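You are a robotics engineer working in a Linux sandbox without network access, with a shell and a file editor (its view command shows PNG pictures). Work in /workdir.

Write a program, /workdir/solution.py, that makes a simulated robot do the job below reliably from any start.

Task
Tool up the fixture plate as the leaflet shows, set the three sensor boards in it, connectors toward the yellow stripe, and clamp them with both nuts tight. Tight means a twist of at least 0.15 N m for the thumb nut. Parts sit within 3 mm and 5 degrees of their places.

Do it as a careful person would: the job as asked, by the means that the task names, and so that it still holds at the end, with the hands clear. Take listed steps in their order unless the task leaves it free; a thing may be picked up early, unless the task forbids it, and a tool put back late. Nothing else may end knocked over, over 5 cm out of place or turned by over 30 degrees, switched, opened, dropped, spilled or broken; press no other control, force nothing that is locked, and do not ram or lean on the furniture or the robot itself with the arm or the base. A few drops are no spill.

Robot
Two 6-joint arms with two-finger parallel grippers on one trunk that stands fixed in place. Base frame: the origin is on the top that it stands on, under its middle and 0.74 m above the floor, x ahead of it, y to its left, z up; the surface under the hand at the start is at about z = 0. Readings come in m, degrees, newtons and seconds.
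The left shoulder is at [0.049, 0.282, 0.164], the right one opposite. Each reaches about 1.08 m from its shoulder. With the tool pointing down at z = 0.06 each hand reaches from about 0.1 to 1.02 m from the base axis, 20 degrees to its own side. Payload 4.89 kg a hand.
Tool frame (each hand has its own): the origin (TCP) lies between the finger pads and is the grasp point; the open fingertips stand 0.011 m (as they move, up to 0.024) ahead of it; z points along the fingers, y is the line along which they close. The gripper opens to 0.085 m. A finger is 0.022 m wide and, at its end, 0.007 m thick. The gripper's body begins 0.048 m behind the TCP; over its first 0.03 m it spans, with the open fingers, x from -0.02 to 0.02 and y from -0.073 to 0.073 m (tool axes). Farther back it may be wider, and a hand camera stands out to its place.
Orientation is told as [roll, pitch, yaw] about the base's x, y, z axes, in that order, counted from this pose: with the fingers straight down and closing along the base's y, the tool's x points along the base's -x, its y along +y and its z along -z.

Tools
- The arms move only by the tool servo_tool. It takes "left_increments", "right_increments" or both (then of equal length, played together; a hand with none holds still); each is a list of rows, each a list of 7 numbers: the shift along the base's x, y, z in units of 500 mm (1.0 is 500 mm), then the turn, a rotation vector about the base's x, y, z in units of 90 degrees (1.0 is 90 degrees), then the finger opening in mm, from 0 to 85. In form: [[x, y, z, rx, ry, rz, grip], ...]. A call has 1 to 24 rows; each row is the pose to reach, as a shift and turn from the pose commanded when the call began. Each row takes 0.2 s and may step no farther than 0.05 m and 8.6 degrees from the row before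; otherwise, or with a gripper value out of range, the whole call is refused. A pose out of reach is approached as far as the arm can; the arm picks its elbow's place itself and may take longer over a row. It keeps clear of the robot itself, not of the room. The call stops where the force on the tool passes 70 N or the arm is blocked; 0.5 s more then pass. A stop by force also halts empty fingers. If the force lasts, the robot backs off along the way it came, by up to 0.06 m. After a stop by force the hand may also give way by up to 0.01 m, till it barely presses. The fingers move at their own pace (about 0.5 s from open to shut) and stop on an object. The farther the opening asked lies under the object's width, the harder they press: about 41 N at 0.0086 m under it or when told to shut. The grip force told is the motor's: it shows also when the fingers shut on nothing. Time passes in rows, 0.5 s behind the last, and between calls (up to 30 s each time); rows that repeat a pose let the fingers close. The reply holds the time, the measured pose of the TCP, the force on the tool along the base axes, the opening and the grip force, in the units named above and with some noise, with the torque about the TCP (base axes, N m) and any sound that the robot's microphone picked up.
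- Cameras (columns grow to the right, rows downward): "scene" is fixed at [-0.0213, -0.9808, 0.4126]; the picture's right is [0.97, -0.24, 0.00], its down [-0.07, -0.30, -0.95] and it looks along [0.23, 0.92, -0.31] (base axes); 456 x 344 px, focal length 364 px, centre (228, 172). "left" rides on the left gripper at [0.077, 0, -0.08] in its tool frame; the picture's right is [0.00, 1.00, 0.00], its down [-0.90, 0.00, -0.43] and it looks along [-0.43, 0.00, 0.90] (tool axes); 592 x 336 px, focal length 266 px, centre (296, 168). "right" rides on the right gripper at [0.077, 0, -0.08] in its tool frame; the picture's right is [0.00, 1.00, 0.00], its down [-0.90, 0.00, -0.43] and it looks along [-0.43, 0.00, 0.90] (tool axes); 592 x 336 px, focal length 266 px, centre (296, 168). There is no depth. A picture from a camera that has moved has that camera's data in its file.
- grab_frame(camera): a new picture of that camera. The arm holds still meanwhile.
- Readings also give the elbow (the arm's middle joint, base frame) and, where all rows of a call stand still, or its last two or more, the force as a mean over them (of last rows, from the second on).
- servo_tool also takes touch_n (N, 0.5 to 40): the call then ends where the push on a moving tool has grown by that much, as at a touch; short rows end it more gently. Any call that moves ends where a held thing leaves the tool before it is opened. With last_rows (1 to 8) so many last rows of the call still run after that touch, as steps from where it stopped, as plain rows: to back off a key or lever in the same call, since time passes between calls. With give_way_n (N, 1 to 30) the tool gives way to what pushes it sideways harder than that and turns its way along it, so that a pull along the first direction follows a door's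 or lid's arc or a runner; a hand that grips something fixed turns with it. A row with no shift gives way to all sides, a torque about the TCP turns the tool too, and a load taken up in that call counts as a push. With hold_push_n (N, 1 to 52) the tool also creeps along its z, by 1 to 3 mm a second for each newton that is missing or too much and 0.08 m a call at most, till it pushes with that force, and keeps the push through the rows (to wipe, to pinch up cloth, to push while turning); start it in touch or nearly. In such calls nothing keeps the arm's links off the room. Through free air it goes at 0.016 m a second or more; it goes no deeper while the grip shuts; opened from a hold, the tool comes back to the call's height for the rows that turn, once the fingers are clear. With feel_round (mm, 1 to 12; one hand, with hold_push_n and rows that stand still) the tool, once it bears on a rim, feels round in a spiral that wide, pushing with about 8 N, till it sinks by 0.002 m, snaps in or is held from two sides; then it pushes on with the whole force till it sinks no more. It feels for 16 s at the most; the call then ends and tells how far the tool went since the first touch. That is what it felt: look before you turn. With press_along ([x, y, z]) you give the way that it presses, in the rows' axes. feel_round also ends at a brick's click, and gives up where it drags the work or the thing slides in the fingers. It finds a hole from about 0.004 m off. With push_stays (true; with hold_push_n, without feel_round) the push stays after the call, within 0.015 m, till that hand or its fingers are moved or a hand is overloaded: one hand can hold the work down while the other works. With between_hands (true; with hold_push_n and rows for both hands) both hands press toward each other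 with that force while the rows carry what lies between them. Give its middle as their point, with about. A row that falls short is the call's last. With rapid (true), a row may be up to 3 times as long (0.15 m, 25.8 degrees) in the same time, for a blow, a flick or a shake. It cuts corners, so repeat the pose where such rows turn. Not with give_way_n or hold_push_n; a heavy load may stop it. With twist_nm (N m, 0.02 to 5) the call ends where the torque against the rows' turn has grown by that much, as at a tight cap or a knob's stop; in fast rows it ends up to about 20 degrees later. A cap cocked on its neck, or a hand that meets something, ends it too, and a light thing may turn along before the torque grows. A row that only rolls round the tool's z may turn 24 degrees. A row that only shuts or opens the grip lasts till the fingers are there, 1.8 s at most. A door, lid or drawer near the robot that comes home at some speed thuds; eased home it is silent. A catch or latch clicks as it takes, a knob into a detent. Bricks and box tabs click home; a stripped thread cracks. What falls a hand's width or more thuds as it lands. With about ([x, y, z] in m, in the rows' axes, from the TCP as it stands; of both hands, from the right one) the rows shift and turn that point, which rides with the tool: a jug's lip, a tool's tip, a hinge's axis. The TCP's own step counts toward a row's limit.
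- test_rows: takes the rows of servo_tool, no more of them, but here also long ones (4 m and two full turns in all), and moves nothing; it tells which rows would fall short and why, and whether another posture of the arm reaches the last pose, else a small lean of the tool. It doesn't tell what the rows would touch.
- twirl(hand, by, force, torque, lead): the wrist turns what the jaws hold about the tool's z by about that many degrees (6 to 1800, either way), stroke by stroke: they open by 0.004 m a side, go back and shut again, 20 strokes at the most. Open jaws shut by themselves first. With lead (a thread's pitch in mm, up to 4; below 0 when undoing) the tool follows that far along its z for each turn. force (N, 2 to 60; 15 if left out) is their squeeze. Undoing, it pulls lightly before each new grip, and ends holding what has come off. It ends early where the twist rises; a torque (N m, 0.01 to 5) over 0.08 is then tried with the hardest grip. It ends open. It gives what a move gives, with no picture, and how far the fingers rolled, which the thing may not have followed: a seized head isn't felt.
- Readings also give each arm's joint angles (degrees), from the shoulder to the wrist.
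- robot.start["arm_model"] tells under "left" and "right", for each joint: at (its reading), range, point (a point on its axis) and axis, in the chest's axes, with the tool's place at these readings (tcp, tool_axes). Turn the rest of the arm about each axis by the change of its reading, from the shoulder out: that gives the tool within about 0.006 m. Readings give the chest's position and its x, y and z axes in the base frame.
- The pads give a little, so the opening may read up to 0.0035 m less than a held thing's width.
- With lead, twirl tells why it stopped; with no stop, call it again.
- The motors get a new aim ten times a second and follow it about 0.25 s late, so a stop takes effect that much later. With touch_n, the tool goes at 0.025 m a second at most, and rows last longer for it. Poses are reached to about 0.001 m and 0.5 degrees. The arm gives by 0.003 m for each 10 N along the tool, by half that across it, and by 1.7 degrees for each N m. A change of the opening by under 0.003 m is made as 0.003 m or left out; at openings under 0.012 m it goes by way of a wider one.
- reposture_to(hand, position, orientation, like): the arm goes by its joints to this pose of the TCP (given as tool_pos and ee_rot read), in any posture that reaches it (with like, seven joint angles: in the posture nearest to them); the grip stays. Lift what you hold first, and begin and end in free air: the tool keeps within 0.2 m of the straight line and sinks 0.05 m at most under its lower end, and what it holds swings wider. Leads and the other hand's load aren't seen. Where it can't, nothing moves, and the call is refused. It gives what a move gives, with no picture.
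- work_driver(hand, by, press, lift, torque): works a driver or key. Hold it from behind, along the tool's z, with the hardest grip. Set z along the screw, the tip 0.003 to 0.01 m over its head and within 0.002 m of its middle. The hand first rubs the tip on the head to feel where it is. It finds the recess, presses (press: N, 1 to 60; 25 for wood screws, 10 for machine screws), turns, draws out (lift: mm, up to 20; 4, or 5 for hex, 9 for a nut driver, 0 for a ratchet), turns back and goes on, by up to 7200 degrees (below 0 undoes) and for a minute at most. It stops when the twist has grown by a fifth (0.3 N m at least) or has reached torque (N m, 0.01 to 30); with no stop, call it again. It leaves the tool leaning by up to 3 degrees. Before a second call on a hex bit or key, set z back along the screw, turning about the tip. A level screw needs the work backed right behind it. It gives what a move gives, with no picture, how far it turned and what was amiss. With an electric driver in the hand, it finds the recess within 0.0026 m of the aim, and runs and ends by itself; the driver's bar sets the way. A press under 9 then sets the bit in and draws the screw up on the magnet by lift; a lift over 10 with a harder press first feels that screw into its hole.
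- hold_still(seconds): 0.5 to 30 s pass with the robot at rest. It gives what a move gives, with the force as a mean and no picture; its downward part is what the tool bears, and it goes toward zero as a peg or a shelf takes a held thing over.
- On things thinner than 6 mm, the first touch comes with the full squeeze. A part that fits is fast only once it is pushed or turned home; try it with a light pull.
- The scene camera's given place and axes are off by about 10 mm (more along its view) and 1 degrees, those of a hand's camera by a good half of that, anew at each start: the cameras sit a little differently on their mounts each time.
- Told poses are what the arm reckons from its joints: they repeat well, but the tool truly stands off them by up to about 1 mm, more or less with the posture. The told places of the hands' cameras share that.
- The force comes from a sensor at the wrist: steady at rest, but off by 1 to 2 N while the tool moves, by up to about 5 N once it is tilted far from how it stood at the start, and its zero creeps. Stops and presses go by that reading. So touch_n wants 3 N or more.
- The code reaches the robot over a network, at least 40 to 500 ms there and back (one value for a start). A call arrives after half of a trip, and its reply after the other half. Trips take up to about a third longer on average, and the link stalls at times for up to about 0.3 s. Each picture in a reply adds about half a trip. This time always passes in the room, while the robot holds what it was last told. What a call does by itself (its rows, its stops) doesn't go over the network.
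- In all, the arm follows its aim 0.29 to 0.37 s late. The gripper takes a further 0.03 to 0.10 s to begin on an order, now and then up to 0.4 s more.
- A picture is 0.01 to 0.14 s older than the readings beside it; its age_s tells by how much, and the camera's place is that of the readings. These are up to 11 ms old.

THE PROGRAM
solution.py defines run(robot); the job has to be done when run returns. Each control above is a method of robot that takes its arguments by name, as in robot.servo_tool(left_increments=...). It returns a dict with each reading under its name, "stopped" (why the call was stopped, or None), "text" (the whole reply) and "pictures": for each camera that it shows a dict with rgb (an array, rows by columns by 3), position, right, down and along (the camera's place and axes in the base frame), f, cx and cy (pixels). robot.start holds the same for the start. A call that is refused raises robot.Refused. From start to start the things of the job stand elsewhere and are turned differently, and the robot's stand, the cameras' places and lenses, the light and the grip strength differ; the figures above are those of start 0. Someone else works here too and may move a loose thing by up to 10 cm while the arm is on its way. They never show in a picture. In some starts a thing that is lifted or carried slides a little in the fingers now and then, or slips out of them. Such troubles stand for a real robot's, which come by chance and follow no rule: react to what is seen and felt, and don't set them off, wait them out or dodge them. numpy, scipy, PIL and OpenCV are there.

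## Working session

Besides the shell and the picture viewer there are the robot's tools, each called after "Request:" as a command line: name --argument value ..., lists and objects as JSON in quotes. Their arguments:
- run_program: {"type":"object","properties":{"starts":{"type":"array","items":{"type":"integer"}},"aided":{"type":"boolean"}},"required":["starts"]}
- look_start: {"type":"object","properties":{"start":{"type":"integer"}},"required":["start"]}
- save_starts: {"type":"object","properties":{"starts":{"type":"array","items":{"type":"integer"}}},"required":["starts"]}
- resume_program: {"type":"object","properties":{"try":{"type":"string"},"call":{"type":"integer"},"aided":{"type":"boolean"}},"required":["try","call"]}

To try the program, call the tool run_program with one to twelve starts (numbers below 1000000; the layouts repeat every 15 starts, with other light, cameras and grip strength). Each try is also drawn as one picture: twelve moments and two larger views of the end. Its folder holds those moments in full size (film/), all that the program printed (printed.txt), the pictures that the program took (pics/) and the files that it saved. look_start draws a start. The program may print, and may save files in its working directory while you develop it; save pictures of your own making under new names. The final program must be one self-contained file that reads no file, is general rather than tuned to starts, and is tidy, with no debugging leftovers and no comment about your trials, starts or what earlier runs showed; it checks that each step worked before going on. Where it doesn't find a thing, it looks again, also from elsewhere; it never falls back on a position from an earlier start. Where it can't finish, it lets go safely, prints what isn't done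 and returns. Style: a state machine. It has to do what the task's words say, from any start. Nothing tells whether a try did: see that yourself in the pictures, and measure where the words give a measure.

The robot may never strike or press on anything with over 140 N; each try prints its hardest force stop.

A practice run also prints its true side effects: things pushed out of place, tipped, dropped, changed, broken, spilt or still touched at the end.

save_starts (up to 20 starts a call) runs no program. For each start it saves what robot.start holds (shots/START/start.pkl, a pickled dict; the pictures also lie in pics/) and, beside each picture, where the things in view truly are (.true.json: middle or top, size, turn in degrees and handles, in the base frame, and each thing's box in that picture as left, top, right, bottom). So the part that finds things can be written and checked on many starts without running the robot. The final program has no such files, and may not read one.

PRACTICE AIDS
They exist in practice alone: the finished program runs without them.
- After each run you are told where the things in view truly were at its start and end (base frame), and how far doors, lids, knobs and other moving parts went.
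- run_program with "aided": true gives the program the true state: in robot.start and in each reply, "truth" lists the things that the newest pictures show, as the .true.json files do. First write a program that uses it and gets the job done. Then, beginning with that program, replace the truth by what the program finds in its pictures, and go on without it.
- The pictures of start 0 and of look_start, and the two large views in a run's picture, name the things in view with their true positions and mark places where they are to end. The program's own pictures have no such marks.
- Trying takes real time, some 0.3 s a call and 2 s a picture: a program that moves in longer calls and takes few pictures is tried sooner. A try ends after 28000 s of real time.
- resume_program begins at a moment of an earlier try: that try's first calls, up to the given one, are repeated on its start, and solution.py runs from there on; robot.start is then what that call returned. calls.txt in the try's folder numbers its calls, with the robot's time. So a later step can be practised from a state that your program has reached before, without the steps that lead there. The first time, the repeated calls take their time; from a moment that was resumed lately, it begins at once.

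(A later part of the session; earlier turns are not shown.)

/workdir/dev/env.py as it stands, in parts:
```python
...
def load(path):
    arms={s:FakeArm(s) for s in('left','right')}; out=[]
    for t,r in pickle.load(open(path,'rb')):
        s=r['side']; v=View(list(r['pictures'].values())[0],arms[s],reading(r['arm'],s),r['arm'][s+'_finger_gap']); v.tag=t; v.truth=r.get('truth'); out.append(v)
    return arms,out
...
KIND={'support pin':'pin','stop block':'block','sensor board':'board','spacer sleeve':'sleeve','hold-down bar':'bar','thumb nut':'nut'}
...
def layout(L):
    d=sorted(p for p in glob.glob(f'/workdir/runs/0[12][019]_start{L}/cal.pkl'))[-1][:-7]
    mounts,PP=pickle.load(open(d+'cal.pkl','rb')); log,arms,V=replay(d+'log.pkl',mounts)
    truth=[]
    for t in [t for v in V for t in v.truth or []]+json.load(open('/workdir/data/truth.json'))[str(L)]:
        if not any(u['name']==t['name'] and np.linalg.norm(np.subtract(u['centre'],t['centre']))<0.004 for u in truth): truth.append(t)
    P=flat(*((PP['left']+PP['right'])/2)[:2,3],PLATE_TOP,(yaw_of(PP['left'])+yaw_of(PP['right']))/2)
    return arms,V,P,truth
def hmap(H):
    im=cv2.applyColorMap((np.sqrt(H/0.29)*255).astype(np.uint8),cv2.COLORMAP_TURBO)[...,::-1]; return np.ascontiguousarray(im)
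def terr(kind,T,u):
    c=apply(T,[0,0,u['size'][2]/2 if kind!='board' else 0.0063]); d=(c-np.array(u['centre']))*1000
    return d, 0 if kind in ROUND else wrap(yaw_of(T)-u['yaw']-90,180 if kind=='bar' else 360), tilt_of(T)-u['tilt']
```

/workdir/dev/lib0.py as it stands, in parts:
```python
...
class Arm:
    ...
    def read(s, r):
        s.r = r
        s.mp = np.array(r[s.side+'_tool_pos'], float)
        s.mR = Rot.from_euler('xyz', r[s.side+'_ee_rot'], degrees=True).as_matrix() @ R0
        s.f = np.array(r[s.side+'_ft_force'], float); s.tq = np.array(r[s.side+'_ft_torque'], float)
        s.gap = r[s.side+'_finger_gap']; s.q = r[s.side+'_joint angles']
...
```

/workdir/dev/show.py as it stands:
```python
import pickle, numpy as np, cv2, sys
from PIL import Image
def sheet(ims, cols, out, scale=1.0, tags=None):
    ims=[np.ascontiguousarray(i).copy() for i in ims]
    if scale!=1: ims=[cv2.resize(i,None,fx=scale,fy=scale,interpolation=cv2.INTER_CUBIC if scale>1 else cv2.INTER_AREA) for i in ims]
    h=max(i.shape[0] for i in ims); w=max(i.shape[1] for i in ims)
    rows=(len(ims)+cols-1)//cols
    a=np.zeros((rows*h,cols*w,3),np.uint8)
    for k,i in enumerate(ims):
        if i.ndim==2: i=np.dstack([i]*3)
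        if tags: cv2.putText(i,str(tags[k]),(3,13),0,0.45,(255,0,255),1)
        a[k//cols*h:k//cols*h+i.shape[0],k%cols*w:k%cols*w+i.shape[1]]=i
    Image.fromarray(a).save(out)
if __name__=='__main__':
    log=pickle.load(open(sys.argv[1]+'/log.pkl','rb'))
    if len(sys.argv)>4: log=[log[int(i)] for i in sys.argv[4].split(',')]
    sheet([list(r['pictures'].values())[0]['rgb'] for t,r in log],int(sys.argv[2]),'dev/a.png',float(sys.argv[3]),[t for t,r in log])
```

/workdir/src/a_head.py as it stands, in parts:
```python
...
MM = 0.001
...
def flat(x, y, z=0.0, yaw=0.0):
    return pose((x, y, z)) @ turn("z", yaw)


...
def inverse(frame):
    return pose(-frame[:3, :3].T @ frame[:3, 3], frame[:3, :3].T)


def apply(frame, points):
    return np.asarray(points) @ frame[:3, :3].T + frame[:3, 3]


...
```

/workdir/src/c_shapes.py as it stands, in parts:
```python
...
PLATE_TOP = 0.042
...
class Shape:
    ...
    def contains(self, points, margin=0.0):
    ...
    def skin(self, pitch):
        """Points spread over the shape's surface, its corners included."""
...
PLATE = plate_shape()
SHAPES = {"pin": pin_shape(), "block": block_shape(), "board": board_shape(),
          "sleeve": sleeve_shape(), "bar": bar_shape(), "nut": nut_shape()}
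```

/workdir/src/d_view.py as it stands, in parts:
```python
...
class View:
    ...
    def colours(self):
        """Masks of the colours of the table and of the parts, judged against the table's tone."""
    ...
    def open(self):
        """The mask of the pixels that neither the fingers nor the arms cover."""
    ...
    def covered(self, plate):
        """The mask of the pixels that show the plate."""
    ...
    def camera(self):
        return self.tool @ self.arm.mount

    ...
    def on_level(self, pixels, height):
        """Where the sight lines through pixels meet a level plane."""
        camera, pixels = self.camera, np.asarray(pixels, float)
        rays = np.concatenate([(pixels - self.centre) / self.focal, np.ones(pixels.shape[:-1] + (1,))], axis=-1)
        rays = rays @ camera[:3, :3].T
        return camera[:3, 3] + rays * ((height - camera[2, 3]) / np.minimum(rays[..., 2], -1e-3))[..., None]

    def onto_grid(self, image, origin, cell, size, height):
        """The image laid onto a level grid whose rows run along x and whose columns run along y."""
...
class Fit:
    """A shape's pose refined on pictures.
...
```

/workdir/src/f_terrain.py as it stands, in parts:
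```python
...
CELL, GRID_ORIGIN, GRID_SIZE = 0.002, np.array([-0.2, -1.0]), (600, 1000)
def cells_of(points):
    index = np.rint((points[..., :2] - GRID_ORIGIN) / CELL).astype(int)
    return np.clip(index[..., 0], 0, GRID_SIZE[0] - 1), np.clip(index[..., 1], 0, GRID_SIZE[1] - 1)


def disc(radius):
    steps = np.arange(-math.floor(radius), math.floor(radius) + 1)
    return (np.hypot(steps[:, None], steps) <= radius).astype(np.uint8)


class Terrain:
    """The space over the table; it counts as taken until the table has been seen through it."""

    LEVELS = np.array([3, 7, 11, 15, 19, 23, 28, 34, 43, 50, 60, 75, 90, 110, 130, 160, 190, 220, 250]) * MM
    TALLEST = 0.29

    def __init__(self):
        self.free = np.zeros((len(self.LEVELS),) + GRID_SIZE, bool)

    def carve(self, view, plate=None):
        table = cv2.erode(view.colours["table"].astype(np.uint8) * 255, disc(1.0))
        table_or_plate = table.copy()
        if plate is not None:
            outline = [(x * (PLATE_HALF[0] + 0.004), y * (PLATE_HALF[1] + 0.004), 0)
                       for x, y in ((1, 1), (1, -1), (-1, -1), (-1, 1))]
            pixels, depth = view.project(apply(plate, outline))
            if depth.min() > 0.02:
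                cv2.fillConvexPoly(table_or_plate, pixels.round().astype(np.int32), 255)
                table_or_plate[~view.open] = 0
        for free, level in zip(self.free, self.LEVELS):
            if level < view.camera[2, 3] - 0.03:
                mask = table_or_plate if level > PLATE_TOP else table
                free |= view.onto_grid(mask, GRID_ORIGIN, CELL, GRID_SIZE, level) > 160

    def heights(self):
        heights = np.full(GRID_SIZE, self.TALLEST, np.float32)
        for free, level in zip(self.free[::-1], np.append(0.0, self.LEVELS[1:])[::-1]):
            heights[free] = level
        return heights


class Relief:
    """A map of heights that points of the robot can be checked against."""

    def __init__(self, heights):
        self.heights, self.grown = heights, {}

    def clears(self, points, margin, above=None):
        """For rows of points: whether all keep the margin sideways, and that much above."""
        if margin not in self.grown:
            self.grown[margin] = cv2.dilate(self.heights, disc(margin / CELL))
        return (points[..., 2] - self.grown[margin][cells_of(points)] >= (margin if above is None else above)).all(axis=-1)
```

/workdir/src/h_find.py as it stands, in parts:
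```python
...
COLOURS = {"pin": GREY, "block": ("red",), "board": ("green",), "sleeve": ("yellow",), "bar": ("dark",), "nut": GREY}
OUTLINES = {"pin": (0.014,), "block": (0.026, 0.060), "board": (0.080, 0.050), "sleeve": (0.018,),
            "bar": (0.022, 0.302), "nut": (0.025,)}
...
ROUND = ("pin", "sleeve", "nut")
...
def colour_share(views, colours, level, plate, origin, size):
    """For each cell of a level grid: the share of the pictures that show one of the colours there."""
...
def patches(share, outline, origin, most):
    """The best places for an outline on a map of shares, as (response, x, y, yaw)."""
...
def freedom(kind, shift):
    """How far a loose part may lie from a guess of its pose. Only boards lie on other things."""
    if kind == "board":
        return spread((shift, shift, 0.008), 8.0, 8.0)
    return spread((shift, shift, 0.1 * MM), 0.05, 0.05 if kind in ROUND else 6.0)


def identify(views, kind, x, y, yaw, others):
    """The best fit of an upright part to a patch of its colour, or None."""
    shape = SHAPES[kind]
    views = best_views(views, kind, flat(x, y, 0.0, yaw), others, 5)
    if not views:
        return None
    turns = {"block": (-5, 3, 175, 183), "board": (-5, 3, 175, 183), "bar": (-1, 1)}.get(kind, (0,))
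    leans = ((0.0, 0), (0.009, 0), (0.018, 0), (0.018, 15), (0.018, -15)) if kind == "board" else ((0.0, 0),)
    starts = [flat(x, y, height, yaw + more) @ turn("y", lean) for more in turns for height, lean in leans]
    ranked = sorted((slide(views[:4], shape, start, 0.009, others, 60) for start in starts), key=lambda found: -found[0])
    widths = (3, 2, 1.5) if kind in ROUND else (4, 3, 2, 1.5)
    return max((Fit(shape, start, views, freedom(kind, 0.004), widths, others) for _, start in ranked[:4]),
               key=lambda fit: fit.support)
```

View /workdir/dev/a.png

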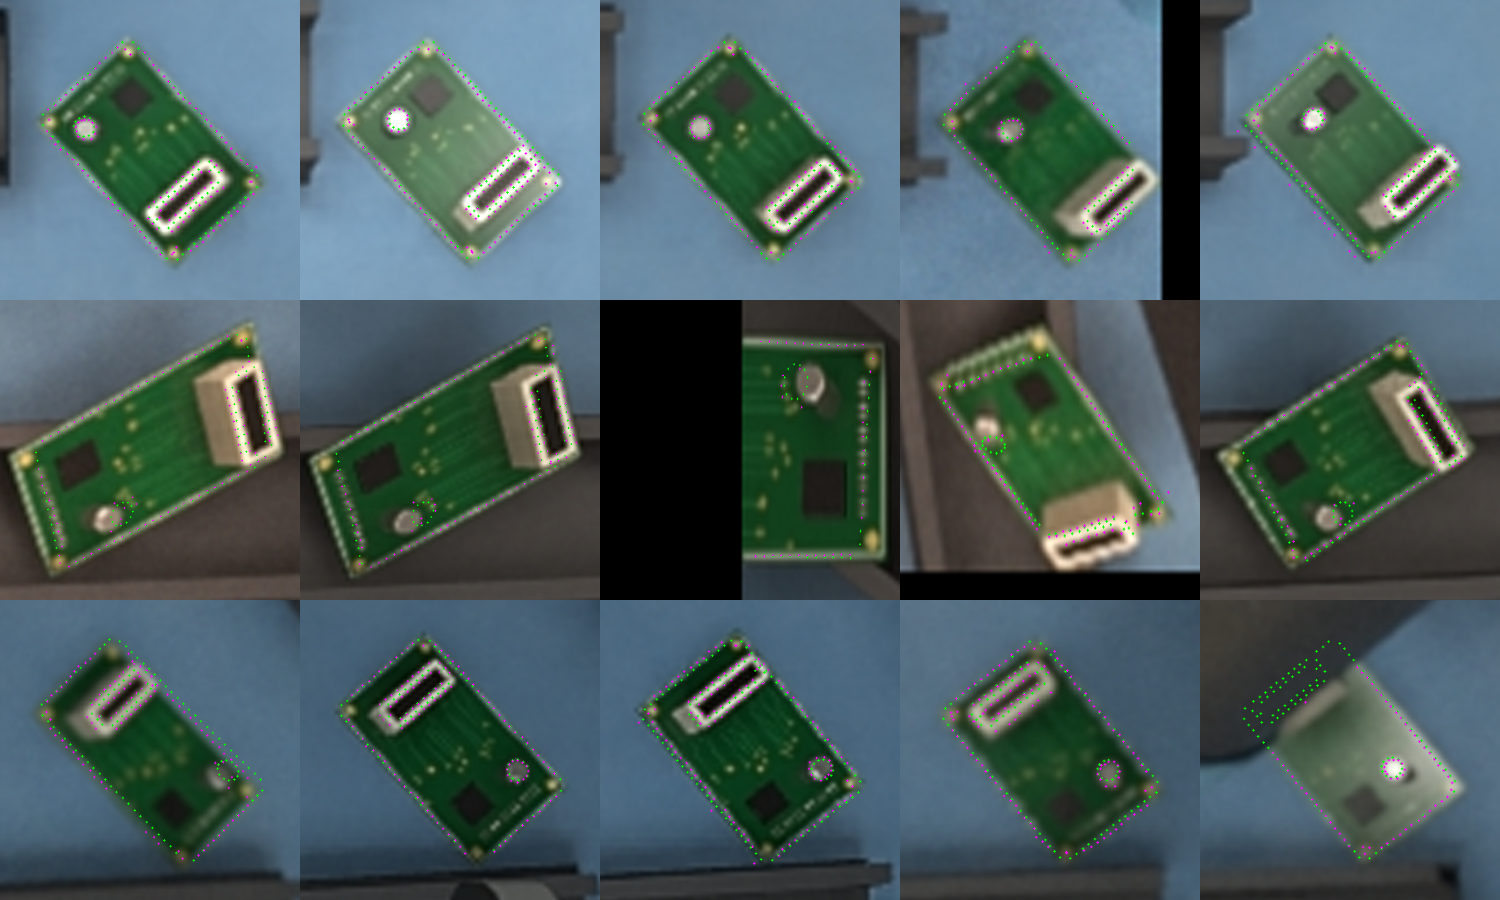

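```bash
cd /workdir; python3 - <<'E'
s=open('src/f_terrain.py').read()
old=s[s.index("class Terrain:"):s.index("class Relief:")]
new='''class Terrain:
    """The space over the table; it counts as taken until the table has been seen through it twice."""

    LEVELS = np.array([3, 7, 11, 15, 19, 23, 28, 34, 43, 50, 60, 75, 90, 110, 130, 160, 190, 220, 250]) * MM
    TALLEST = 0.29

    def __init__(self):
        self.votes = np.zeros((len(self.LEVELS),) + GRID_SIZE, np.uint16)

    def carve(self, view, plate):
        table = view.colours["table"]
        table_or_plate = table | (view.covered(plate) & view.open)
        masks = [cv2.erode(mask.astype(np.uint8) * 255, disc(1.0)) for mask in (table, table_or_plate)]
        for votes, level in zip(self.votes, self.LEVELS):
            if level < view.camera[2, 3] - 0.03:
                votes += view.onto_grid(masks[int(level > PLATE_TOP)], GRID_ORIGIN, CELL, GRID_SIZE, level) > 160

    def heights(self, known):
        """The heights of all things but those under the mask known.

        Pictures from above leave the space over a wide thing unseen, so a thing whose whole
        rim is low is taken to be as high as its rim.
        """
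        heights = np.full(GRID_SIZE, self.TALLEST, np.float32)
        for votes, level in zip(self.votes[::-1], np.append(0.0, self.LEVELS[1:])[::-1]):
            heights[votes >= 2] = level
        inward = cv2.distanceTransform((heights > 0).astype(np.uint8), cv2.DIST_L2, 3)
        unknown = cv2.morphologyEx(((heights > 0) & ~known).astype(np.uint8), cv2.MORPH_OPEN, disc(1.5))
        heights[unknown == 0] = 0.0
        count, labels = cv2.connectedComponents(unknown)
        on_rim = (inward > 1.5) & (inward < 3.0)
        rim_labels, rim_heights, caps = labels[on_rim], heights[on_rim], np.full(count, self.TALLEST, np.float32)
        for label in range(1, count):
            rim = rim_heights[rim_labels == label]
            if len(rim) > 20 and np.percentile(rim, 90) < 0.1:
                caps[label] = np.median(rim) + 0.002
        return np.minimum(heights, caps[labels])


def stamp(heights, shape, frame):
    """Raises a map of heights to the top of a shape."""
    points = apply(frame, shape.skin(0.0014))
    np.maximum.at(heights, cells_of(points), points[:, 2])


def footprint(things, margin):
    """The mask of the cells within the margin of any of the (shape, pose) pairs."""
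    mask = np.zeros(GRID_SIZE, np.uint8)
    for shape, frame in things:
        rows, columns = cells_of(apply(frame, shape.skin(0.02)))
        cv2.fillConvexPoly(mask, cv2.convexHull(np.column_stack([columns, rows]).astype(np.int32)), 1)
    return cv2.dilate(mask, disc(margin / CELL)).astype(bool)


'''
s=s.replace(old,new); open('src/f_terrain.py','w').write(s)
s=open('src/h_find.py').read()
s=s.replace('''    widths = (3, 2, 1.5) if kind in ROUND else (4, 3, 2, 1.5)
    return max((Fit(shape, start, views, freedom(kind, 0.004), widths, others) for _, start in ranked[:4]),
               key=lambda fit: fit.support)
''','''    return settle(kind, [start for _, start in ranked[:4]], views, freedom(kind, 0.004), others)


def settle(kind, starts, views, deviation, others):
    """The best of the fits from several starts; a board's printed lines call for more starts."""
    def best_from(frames):
        return max((Fit(SHAPES[kind], frame, views, deviation, (4, 3, 2, 1.5), others) for frame in frames),
                   key=lambda fit: fit.support)

    best = best_from(starts)
    if kind == "board" and best.support > 0.35:
        best = best_from([best.frame @ flat(x * 0.004, y * 0.004, 0.0, 3 * yaw)
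                          for x, y, yaw in np.vstack([np.zeros(3), np.eye(3), -np.eye(3)])])
    return best


def find_parts(views, kinds, plate, known, origin=GRID_ORIGIN, size=GRID_SIZE):
    """Upright parts on the table beside the known things, as (score, kind, fit), the best first."""
    found = []
    for kind, count in kinds.items():
        share = colour_share(views, COLOURS[kind], LEVELS[kind], plate, origin, size)
        for response, x, y, yaw in patches(np.minimum(1.0, share * (1.7 if kind == "board" else 1.0)), OUTLINES[kind], origin, count + 2):
            fit = identify(views, kind, x, y, yaw, [(PLATE, plate)])
            if fit is not None:
                found.append((response * fit.support, kind, fit))
    kept, taken = [], list(known)
    for score, kind, fit in sorted(found, key=lambda entry: -entry[0] - 0.1 * (entry[1] not in ROUND)):
        middle = apply(fit.frame, [(0.0, 0.0, 0.012 if kind in ROUND else 0.001)])
        if not any(shape.contains(apply(inverse(frame), middle), 0.004)[0] for shape, frame in taken):
            kept.append((score, kind, fit))
            taken.append((SHAPES[kind], fit.frame))
    return kept
''')
open('src/h_find.py','w').write(s)
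E
cat > /tmp/a.py <<'E'
exec(open('/workdir/dev/env.py').read())
N={'pin':3,'block':6,'board':3,'sleeve':2,'bar':1,'nut':2}; ims=[]; out={}
for L in range(15):
    arms,V,P,truth=layout(L); t=time.time(); F=find_parts(V,N,P,[]); parts=[]; o=[]
    for kind in N:
        s=kind+':'; tr=[u for u in truth if KIND.get(u['name'])==kind]
        for k,(sc,_,f) in enumerate([e for e in F if e[1]==kind]):
            u=min(tr,key=lambda u:np.linalg.norm(f.frame[:2,3]-u['centre'][:2])); d,dy,dt=terr(kind,f.frame,u); d=np.linalg.norm(d)
            if k>=N[kind]-1 or d>3: s+=' %d'%(sc*100)+('X' if d>20 else '' if d<3 and abs(dy)<2 and abs(dt)<2.5 else '(%.0f,%.0f,%.0f)'%(d,dy,dt))
            if k<N[kind]: parts.append((kind,f.frame))
        o.append(s)
    T=Terrain()
    for v in V: T.carve(v,P)
    things=[(PLATE,P)]+[(SHAPES[k],f) for k,f in parts]
    H=T.heights(footprint(things,0.005)); out[L]=(P,parts,H.copy(),{s:a.mount for s,a in arms.items()})
    print(L,' | '.join(o),round(time.time()-t,1),np.unique((H*1000).round())[:0])
    for sh,f in things: stamp(H,sh,f)
    ims.append(hmap(H)[50:500,110:900])
pickle.dump(out,open('data/worlds.pkl','wb'))
sheet(ims[:15],3,'dev/a.png',0.75)
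E
python3 /tmp/a.py
```

```text
0 pin: 65 43X | block: 52 12X 8X | board: 53(5,-1,1) 52 7X | sleeve: 53 16X 0X | bar: 69 35X 35X | nut: 64 10.4 []
1 pin: 61 38X 32X | block: 55 13X 13X | board: 42 | sleeve: 51 0X | bar: 71 24X | nut: 68 22X 10.5 []
2 pin: 71 39X 33X | block: 61 15X 11X | board: 41 | sleeve: 58 6X | bar: 68 23X | nut: 66 9.9 []
3 pin: 64 40X 32X | block: 45 14X 12X | board: 52 | sleeve: 56 | bar: 76 24X 20X | nut: 63 10.5 []
4 pin: 65 43X 36X | block: 61 15X 9X | board: 44 8X | sleeve: 60 | bar: 63 19X | nut: 66 10.6 []
5 pin: 64 41X 34X | block: 57 15X 11X | board: 55 10X | sleeve: 47 | bar: 61 19X | nut: 67 30X 10.2 []
6 pin: 66 59X 37X | block: 61 15X 10X | board: 61 7X | sleeve: 48 | bar: 51 29X 25X | nut: 67 36X 10.2 []
7 pin: 67 41X 33X | block: 60 12X 8X | board: 42 14X | sleeve: 53 4X | bar: 67 32X 30X | nut: 66 10.6 []
8 pin: 67 39X | block: 61 14X 11X | board: 48 | sleeve: 49 5X 4X | bar: 75 16X | nut: 68 9.7 []
9 pin: 61 35X | block: 43 11X 7X | board: 46 12X 11X | sleeve: 57 | bar: 62 27X | nut: 65 10.2 []
10 pin: 72 36X 31X | block: 69 16X 12X | board: 50 6X | sleeve: 60 | bar: 71 23X | nut: 75X 66 11.0 []
11 pin: 64 39X 32X | block: 53 13X 9X | board: 56 5X | sleeve: 45 20X 5X | bar: 70 17X 17X | nut: 49 13.0 []
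12 pin: 51 45X 45X | block: 53 12X 11X | board: 34 6X | sleeve: 43 | bar: 51 25X | nut: 61 23X 14.5 []
13 pin: 54 37X 36X | block: 62 12X 10X | board: 44 7X | sleeve: 47 | bar: 68 20X | nut: 63 15.4 []
14 pin: 66 38X 34X | block: 53 12X 12X | board: 41 5X 5X | sleeve: 57 | bar: 70 20X 19X | nut: 60 13.9 []
```

View /workdir/dev/a.png

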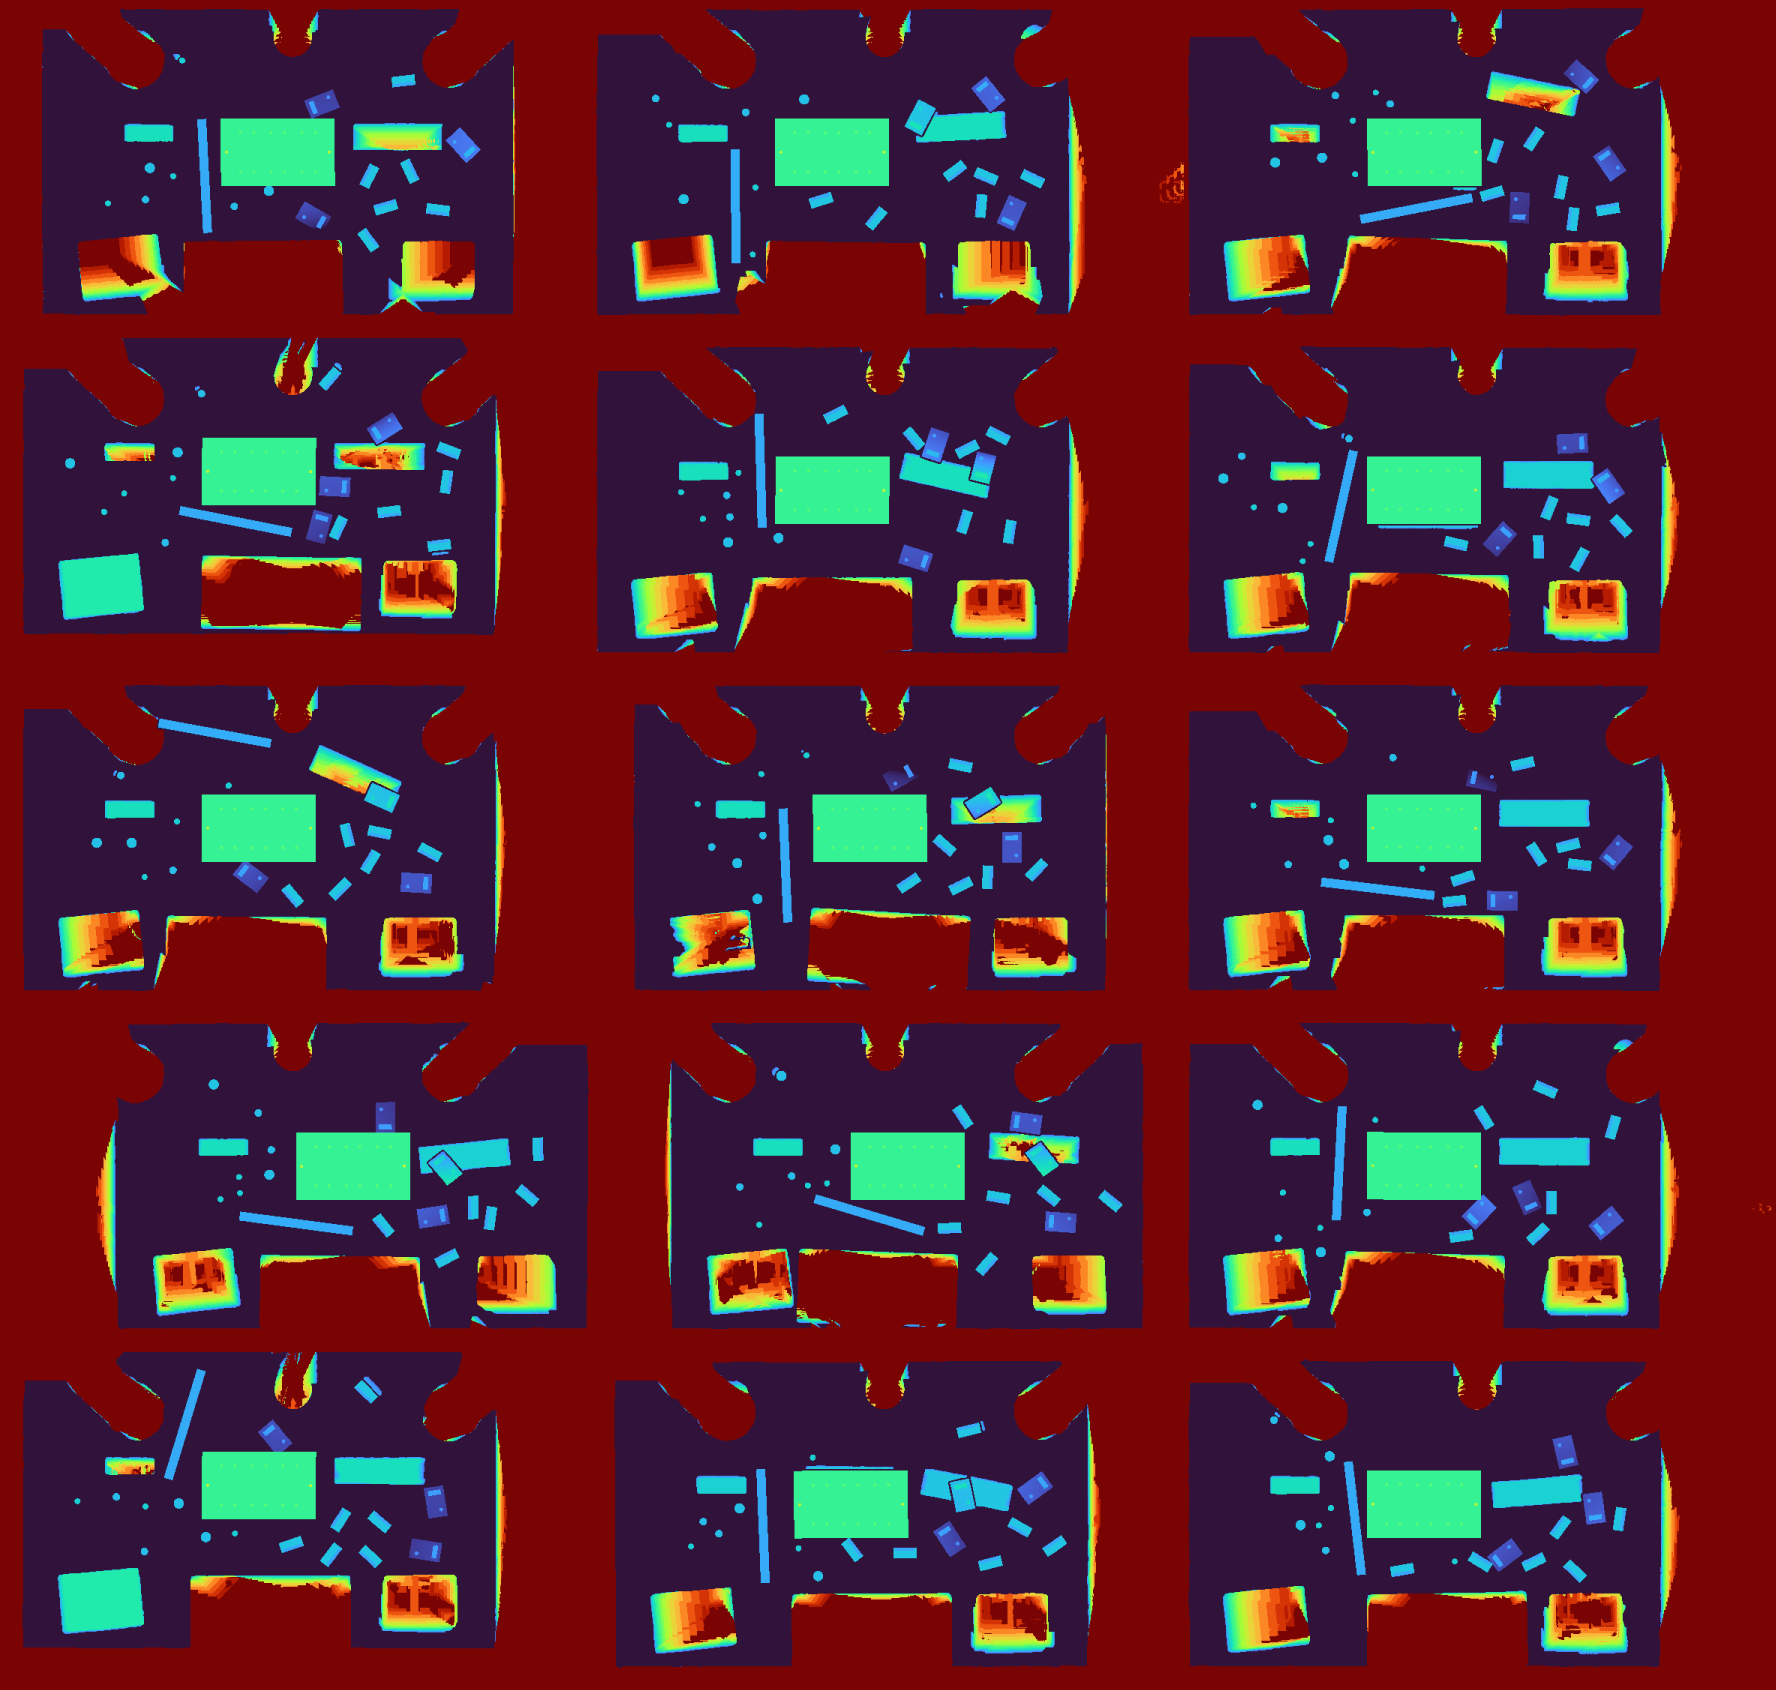

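```bash
cd /workdir; python3 - <<'E'
s=open('src/f_terrain.py').read()
old=s[s.index("class Terrain:"):s.index("def stamp(")]
new='''class Terrain:
    """The space over the table; it counts as taken until the table has been seen through it."""

    LEVELS = np.array([3, 7, 11, 15, 19, 23, 28, 34, 43, 50, 60, 75, 90, 110, 130, 160, 190, 220, 250]) * MM
    TALLEST = 0.29

    def __init__(self):
        self.free = np.zeros((len(self.LEVELS),) + GRID_SIZE, bool)
        self.bare, self.seen = np.zeros((2,) + GRID_SIZE, np.int32)

    def carve(self, views, plate):
        def on_grid(view, mask, level):
            return view.onto_grid(mask, GRID_ORIGIN, CELL, GRID_SIZE, level) > 160

        def shrunk(mask):
            return cv2.erode(mask.astype(np.uint8) * 255, disc(1.0))

        for view in views:
            self.bare += on_grid(view, shrunk(view.colours["table"]), 0.0)
            self.seen += on_grid(view, shrunk(view.open & ~view.covered(plate)), 0.0)
        floor = (self.bare >= 3) | (self.bare > 0.3 * self.seen)
        for view in views:
            pixels = np.stack(np.meshgrid(*map(np.arange, view.rgb.shape[1::-1])), axis=-1)
            table = view.colours["table"] & floor[cells_of(view.on_level(pixels, 0.0))]
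            masks = shrunk(table), shrunk(table | (view.covered(plate) & view.open))
            for free, level in zip(self.free, self.LEVELS):
                if level < view.camera[2, 3] - 0.03:
                    free |= on_grid(view, masks[int(level > PLATE_TOP)], level)

    def heights(self, known):
        """The heights of all things but those under the mask known.

        Pictures from above leave the space over a thing unseen, so a thing of modest size is
        taken to be as high as its rim.
        """
        heights = np.full(GRID_SIZE, self.TALLEST, np.float32)
        for free, level in zip(self.free[::-1], np.append(0.0, self.LEVELS[1:])[::-1]):
            heights[free] = level
        inward = cv2.distanceTransform((heights > 0).astype(np.uint8), cv2.DIST_L2, 3)
        unknown = cv2.morphologyEx(((heights > 0) & ~known).astype(np.uint8), cv2.MORPH_OPEN, disc(2.0))
        heights[unknown == 0] = 0.0
        count, labels, sizes, _ = cv2.connectedComponentsWithStats(unknown)
        on_rim = (inward > 1.5) & (inward < 3.0)
        rim_labels, rim_heights, caps = labels[on_rim], heights[on_rim], np.full(count, self.TALLEST, np.float32)
        for label in range(1, count):
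            rim = rim_heights[rim_labels == label]
            if len(rim) and sizes[label, cv2.CC_STAT_AREA] * CELL ** 2 < 0.04:
                caps[label] = np.percentile(rim, 40) + 0.002
        return np.minimum(heights, caps[labels])


'''
s=s.replace(old,new); open('src/f_terrain.py','w').write(s)
E
cat > /tmp/b.py <<'E'
exec(open('/workdir/dev/env.py').read())
W=pickle.load(open('data/worlds.pkl','rb')); ims=[]
for L in range(15):
    arms,V,P,truth=layout(L); P,parts,_,mm=W[L]; T=Terrain(); t=time.time(); T.carve(V,P)
    things=[(PLATE,P)]+[(SHAPES[k],f) for k,f in parts]
    H=T.heights(footprint(things,0.005)); W[L]=(P,parts,H.copy(),mm)
    n,lab,st,c=cv2.connectedComponentsWithStats((H>0).astype(np.uint8))
    print(L,round(time.time()-t,1),[(int(st[k,4]*4/100),int(H[lab==k].max()*1000)) for k in range(1,n) if st[k,4]<50000])
    for sh,f in things: stamp(H,sh,f)
    ims.append(hmap(H)[50:500,110:900])
    if L in (6,12):
        S=colour_share(V,GREY,0.02,P,GRID_ORIGIN,GRID_SIZE); print([(round(r,2),round(x,3),round(y,3)) for r,x,y,_ in patches(S,OUTLINES['pin'],GRID_ORIGIN,6)])
pickle.dump(W,open('data/worlds.pkl','wb'))
sheet([ims[k] for k in (0,1,3,7,10,12)],3,'dev/a.png',0.75)
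E
python3 /tmp/b.py | sed 's/np.float64//g'
```

```text
0 2.4 [(2, 13), (176, 21), (63, 25), (357, 25), (317, 62)]
1 4.6 [(1, 13), (157, 21), (66, 25), (0, 13), (0, 15), (356, 21), (339, 25), (1, 12)]
2 3.4 [(187, 17), (68, 25), (5, 17), (356, 21), (329, 30)]
3 3.5 [(127, 25), (3, 13), (1, 13), (68, 25), (176, 21), (0, 13), (349, 21), (849, 290), (310, 52)]
4 3.5 [(0, 13), (150, 21), (68, 25), (356, 21), (332, 30)]
5 3.4 [(0, 11), (1, 13), (68, 25), (179, 17), (5, 18), (14, 17), (351, 21), (343, 25)]
6 3.0 [(151, 17), (1, 13), (66, 21), (351, 25), (311, 45)]
[(0.92, (0.19), (-0.172)), (0.87, (0.288), (-0.308)), (0.85, (0.436), (-0.396)), (0.68, (0.66), (0.802)), (0.65, (0.658), (-0.472)), (0.65, (-0.194), (-0.652))]
7 3.2 [(1, 17), (0, 13), (1, 17), (139, 17), (65, 25), (334, 25), (304, 62)]
8 3.0 [(0, 15), (178, 21), (66, 21), (354, 21), (332, 30)]
9 2.5 [(0, 11), (65, 25), (147, 17), (2, 25), (356, 21), (317, 36)]
10 2.2 [(2, 13), (2, 13), (144, 17), (67, 21), (356, 21), (296, 62)]
11 1.8 [(65, 25), (181, 17), (350, 25), (326, 36)]
12 1.9 [(732, 290), (8, 13), (66, 25), (178, 21), (354, 21), (310, 52)]
[(0.92, (0.384), (-0.154)), (0.89, (0.298), (-0.574)), (0.85, (0.31), (-0.394)), (0.68, (0.61), (0.804)), (0.62, (0.606), (0.858)), (0.61, (0.602), (-0.42))]
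13 1.9 [(2, 17), (11, 17), (0, 21), (61, 17), (68, 21), (77, 17), (353, 21), (314, 45)]
14 1.9 [(1, 9), (3, 13), (67, 25), (175, 21), (354, 21), (335, 30)]
```

View /workdir/dev/a.png

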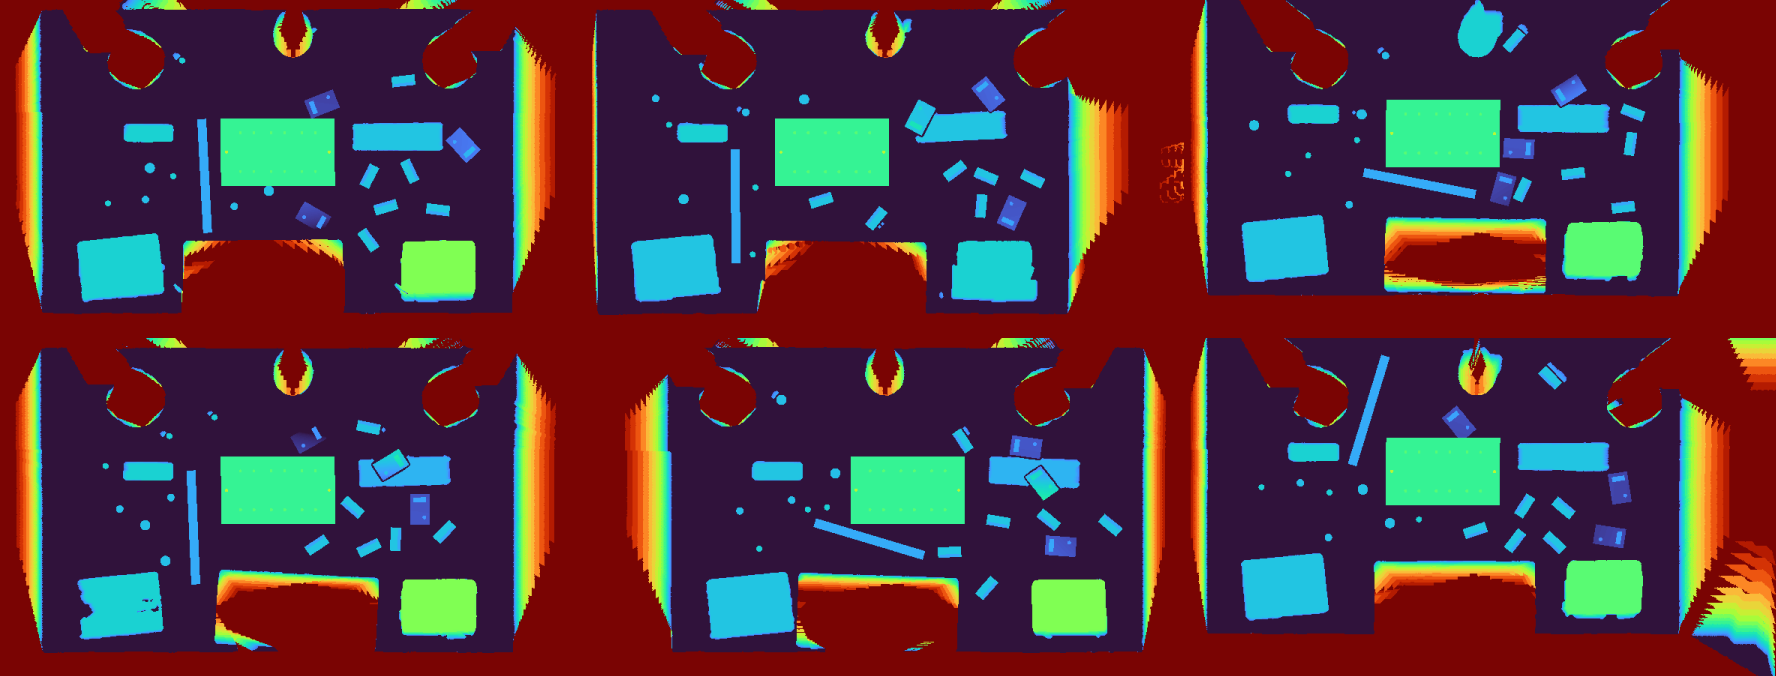

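```bash
cd /workdir; cat > /tmp/c.py <<'E'
exec(open('/workdir/dev/env.py').read())
W=pickle.load(open('data/worlds.pkl','rb'))
for L in range(0,15):
    arms,V,P,truth=layout(L); P,parts,_,mm=W[L]; T=Terrain(); T.carve(V,P)
    known=footprint([(PLATE,P)]+[(SHAPES[k],f) for k,f in parts],0.005)
    h=np.full(GRID_SIZE, .29, np.float32)
    for free, level in zip(T.free[::-1], np.append(0.0, T.LEVELS[1:])[::-1]): h[free] = level
    inward = cv2.distanceTransform((h > 0).astype(np.uint8), cv2.DIST_L2, 3)
    un = cv2.morphologyEx(((h > 0) & ~known).astype(np.uint8), cv2.MORPH_OPEN, disc(2.0)); n,lab,st,c=cv2.connectedComponentsWithStats(un); s=''
    for k in sorted(range(1,n),key=lambda k:c[k][0]):
        if 1200<st[k,4]<10000:
            r=h[(lab==k)&(inward>1.5)&(inward<3)]; r2=h[(lab==k)&(inward>6.5)&(inward<8)]
            s+=' | %d: '%(st[k,4]*4/100)+str((np.percentile(r,[60,75])*1000).astype(int))+str((np.percentile(r2,[15,30])*1000).astype(int))
    print(L,s)
E
python3 /tmp/c.py
```

```text
0  | 357: [34 90][43 43] | 63: [28 43][34 43] | 176: [23 23][34 43] | 317: [ 75 129][43 75]
1  | 356: [28 43][34 43] | 66: [28 34][34 43] | 157: [23 34][28 34] | 339: [59 75][43 43]
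2  | 356: [23 34][28 43] | 68: [27 34][34 41] | 187: [34 90][28 28] | 329: [43 75][50 59]
3  | 349: [23 28][34 34] | 68: [28 59][43 50] | 127: [59 90][34 50] | 176: [23 34][23 43] | 310: [59 75][59 75]
4  | 356: [28 34][28 34] | 68: [23 43][34 43] | 150: [28 34][28 34] | 332: [43 75][50 59]
5  | 351: [28 34][28 34] | 68: [28 34][43 43] | 179: [18 23][28 34] | 343: [43 75][43 50]
6  | 351: [28 34][34 43] | 66: [23 29][34 34] | 151: [18 34][28 28] | 311: [59 75][75 75]
7  | 334: [28 43][43 43] | 65: [28 43][34 43] | 139: [18 23][23 34] | 304: [75 75][59 75]
8  | 354: [23 28][34 43] | 66: [28 48][34 43] | 178: [18 23][23 34] | 332: [59 75][43 59]
9  | 356: [23 34][34 34] | 65: [23 43][34 43] | 147: [18 23][34 43] | 317: [75 90][59 59]
10  | 356: [23 28][34 43] | 67: [23 34][34 34] | 144: [18 23][28 28] | 296: [ 75 109][59 75]
11  | 350: [28 34][28 43] | 65: [28 48][34 40] | 181: [18 23][23 34] | 326: [59 86][59 59]
12  | 354: [28 28][34 34] | 66: [28 50][43 43] | 178: [23 28][23 43] | 310: [59 75][59 75]
13  | 353: [28 34][34 43] | 68: [18 28][28 34] | 61: [18 28][18 28] | 77: [18 28][23 28] | 314: [75 75][59 75]
14  | 354: [28 28][28 43] | 67: [23 28][34 43] | 175: [23 23][34 43] | 335: [50 75][50 59]
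```

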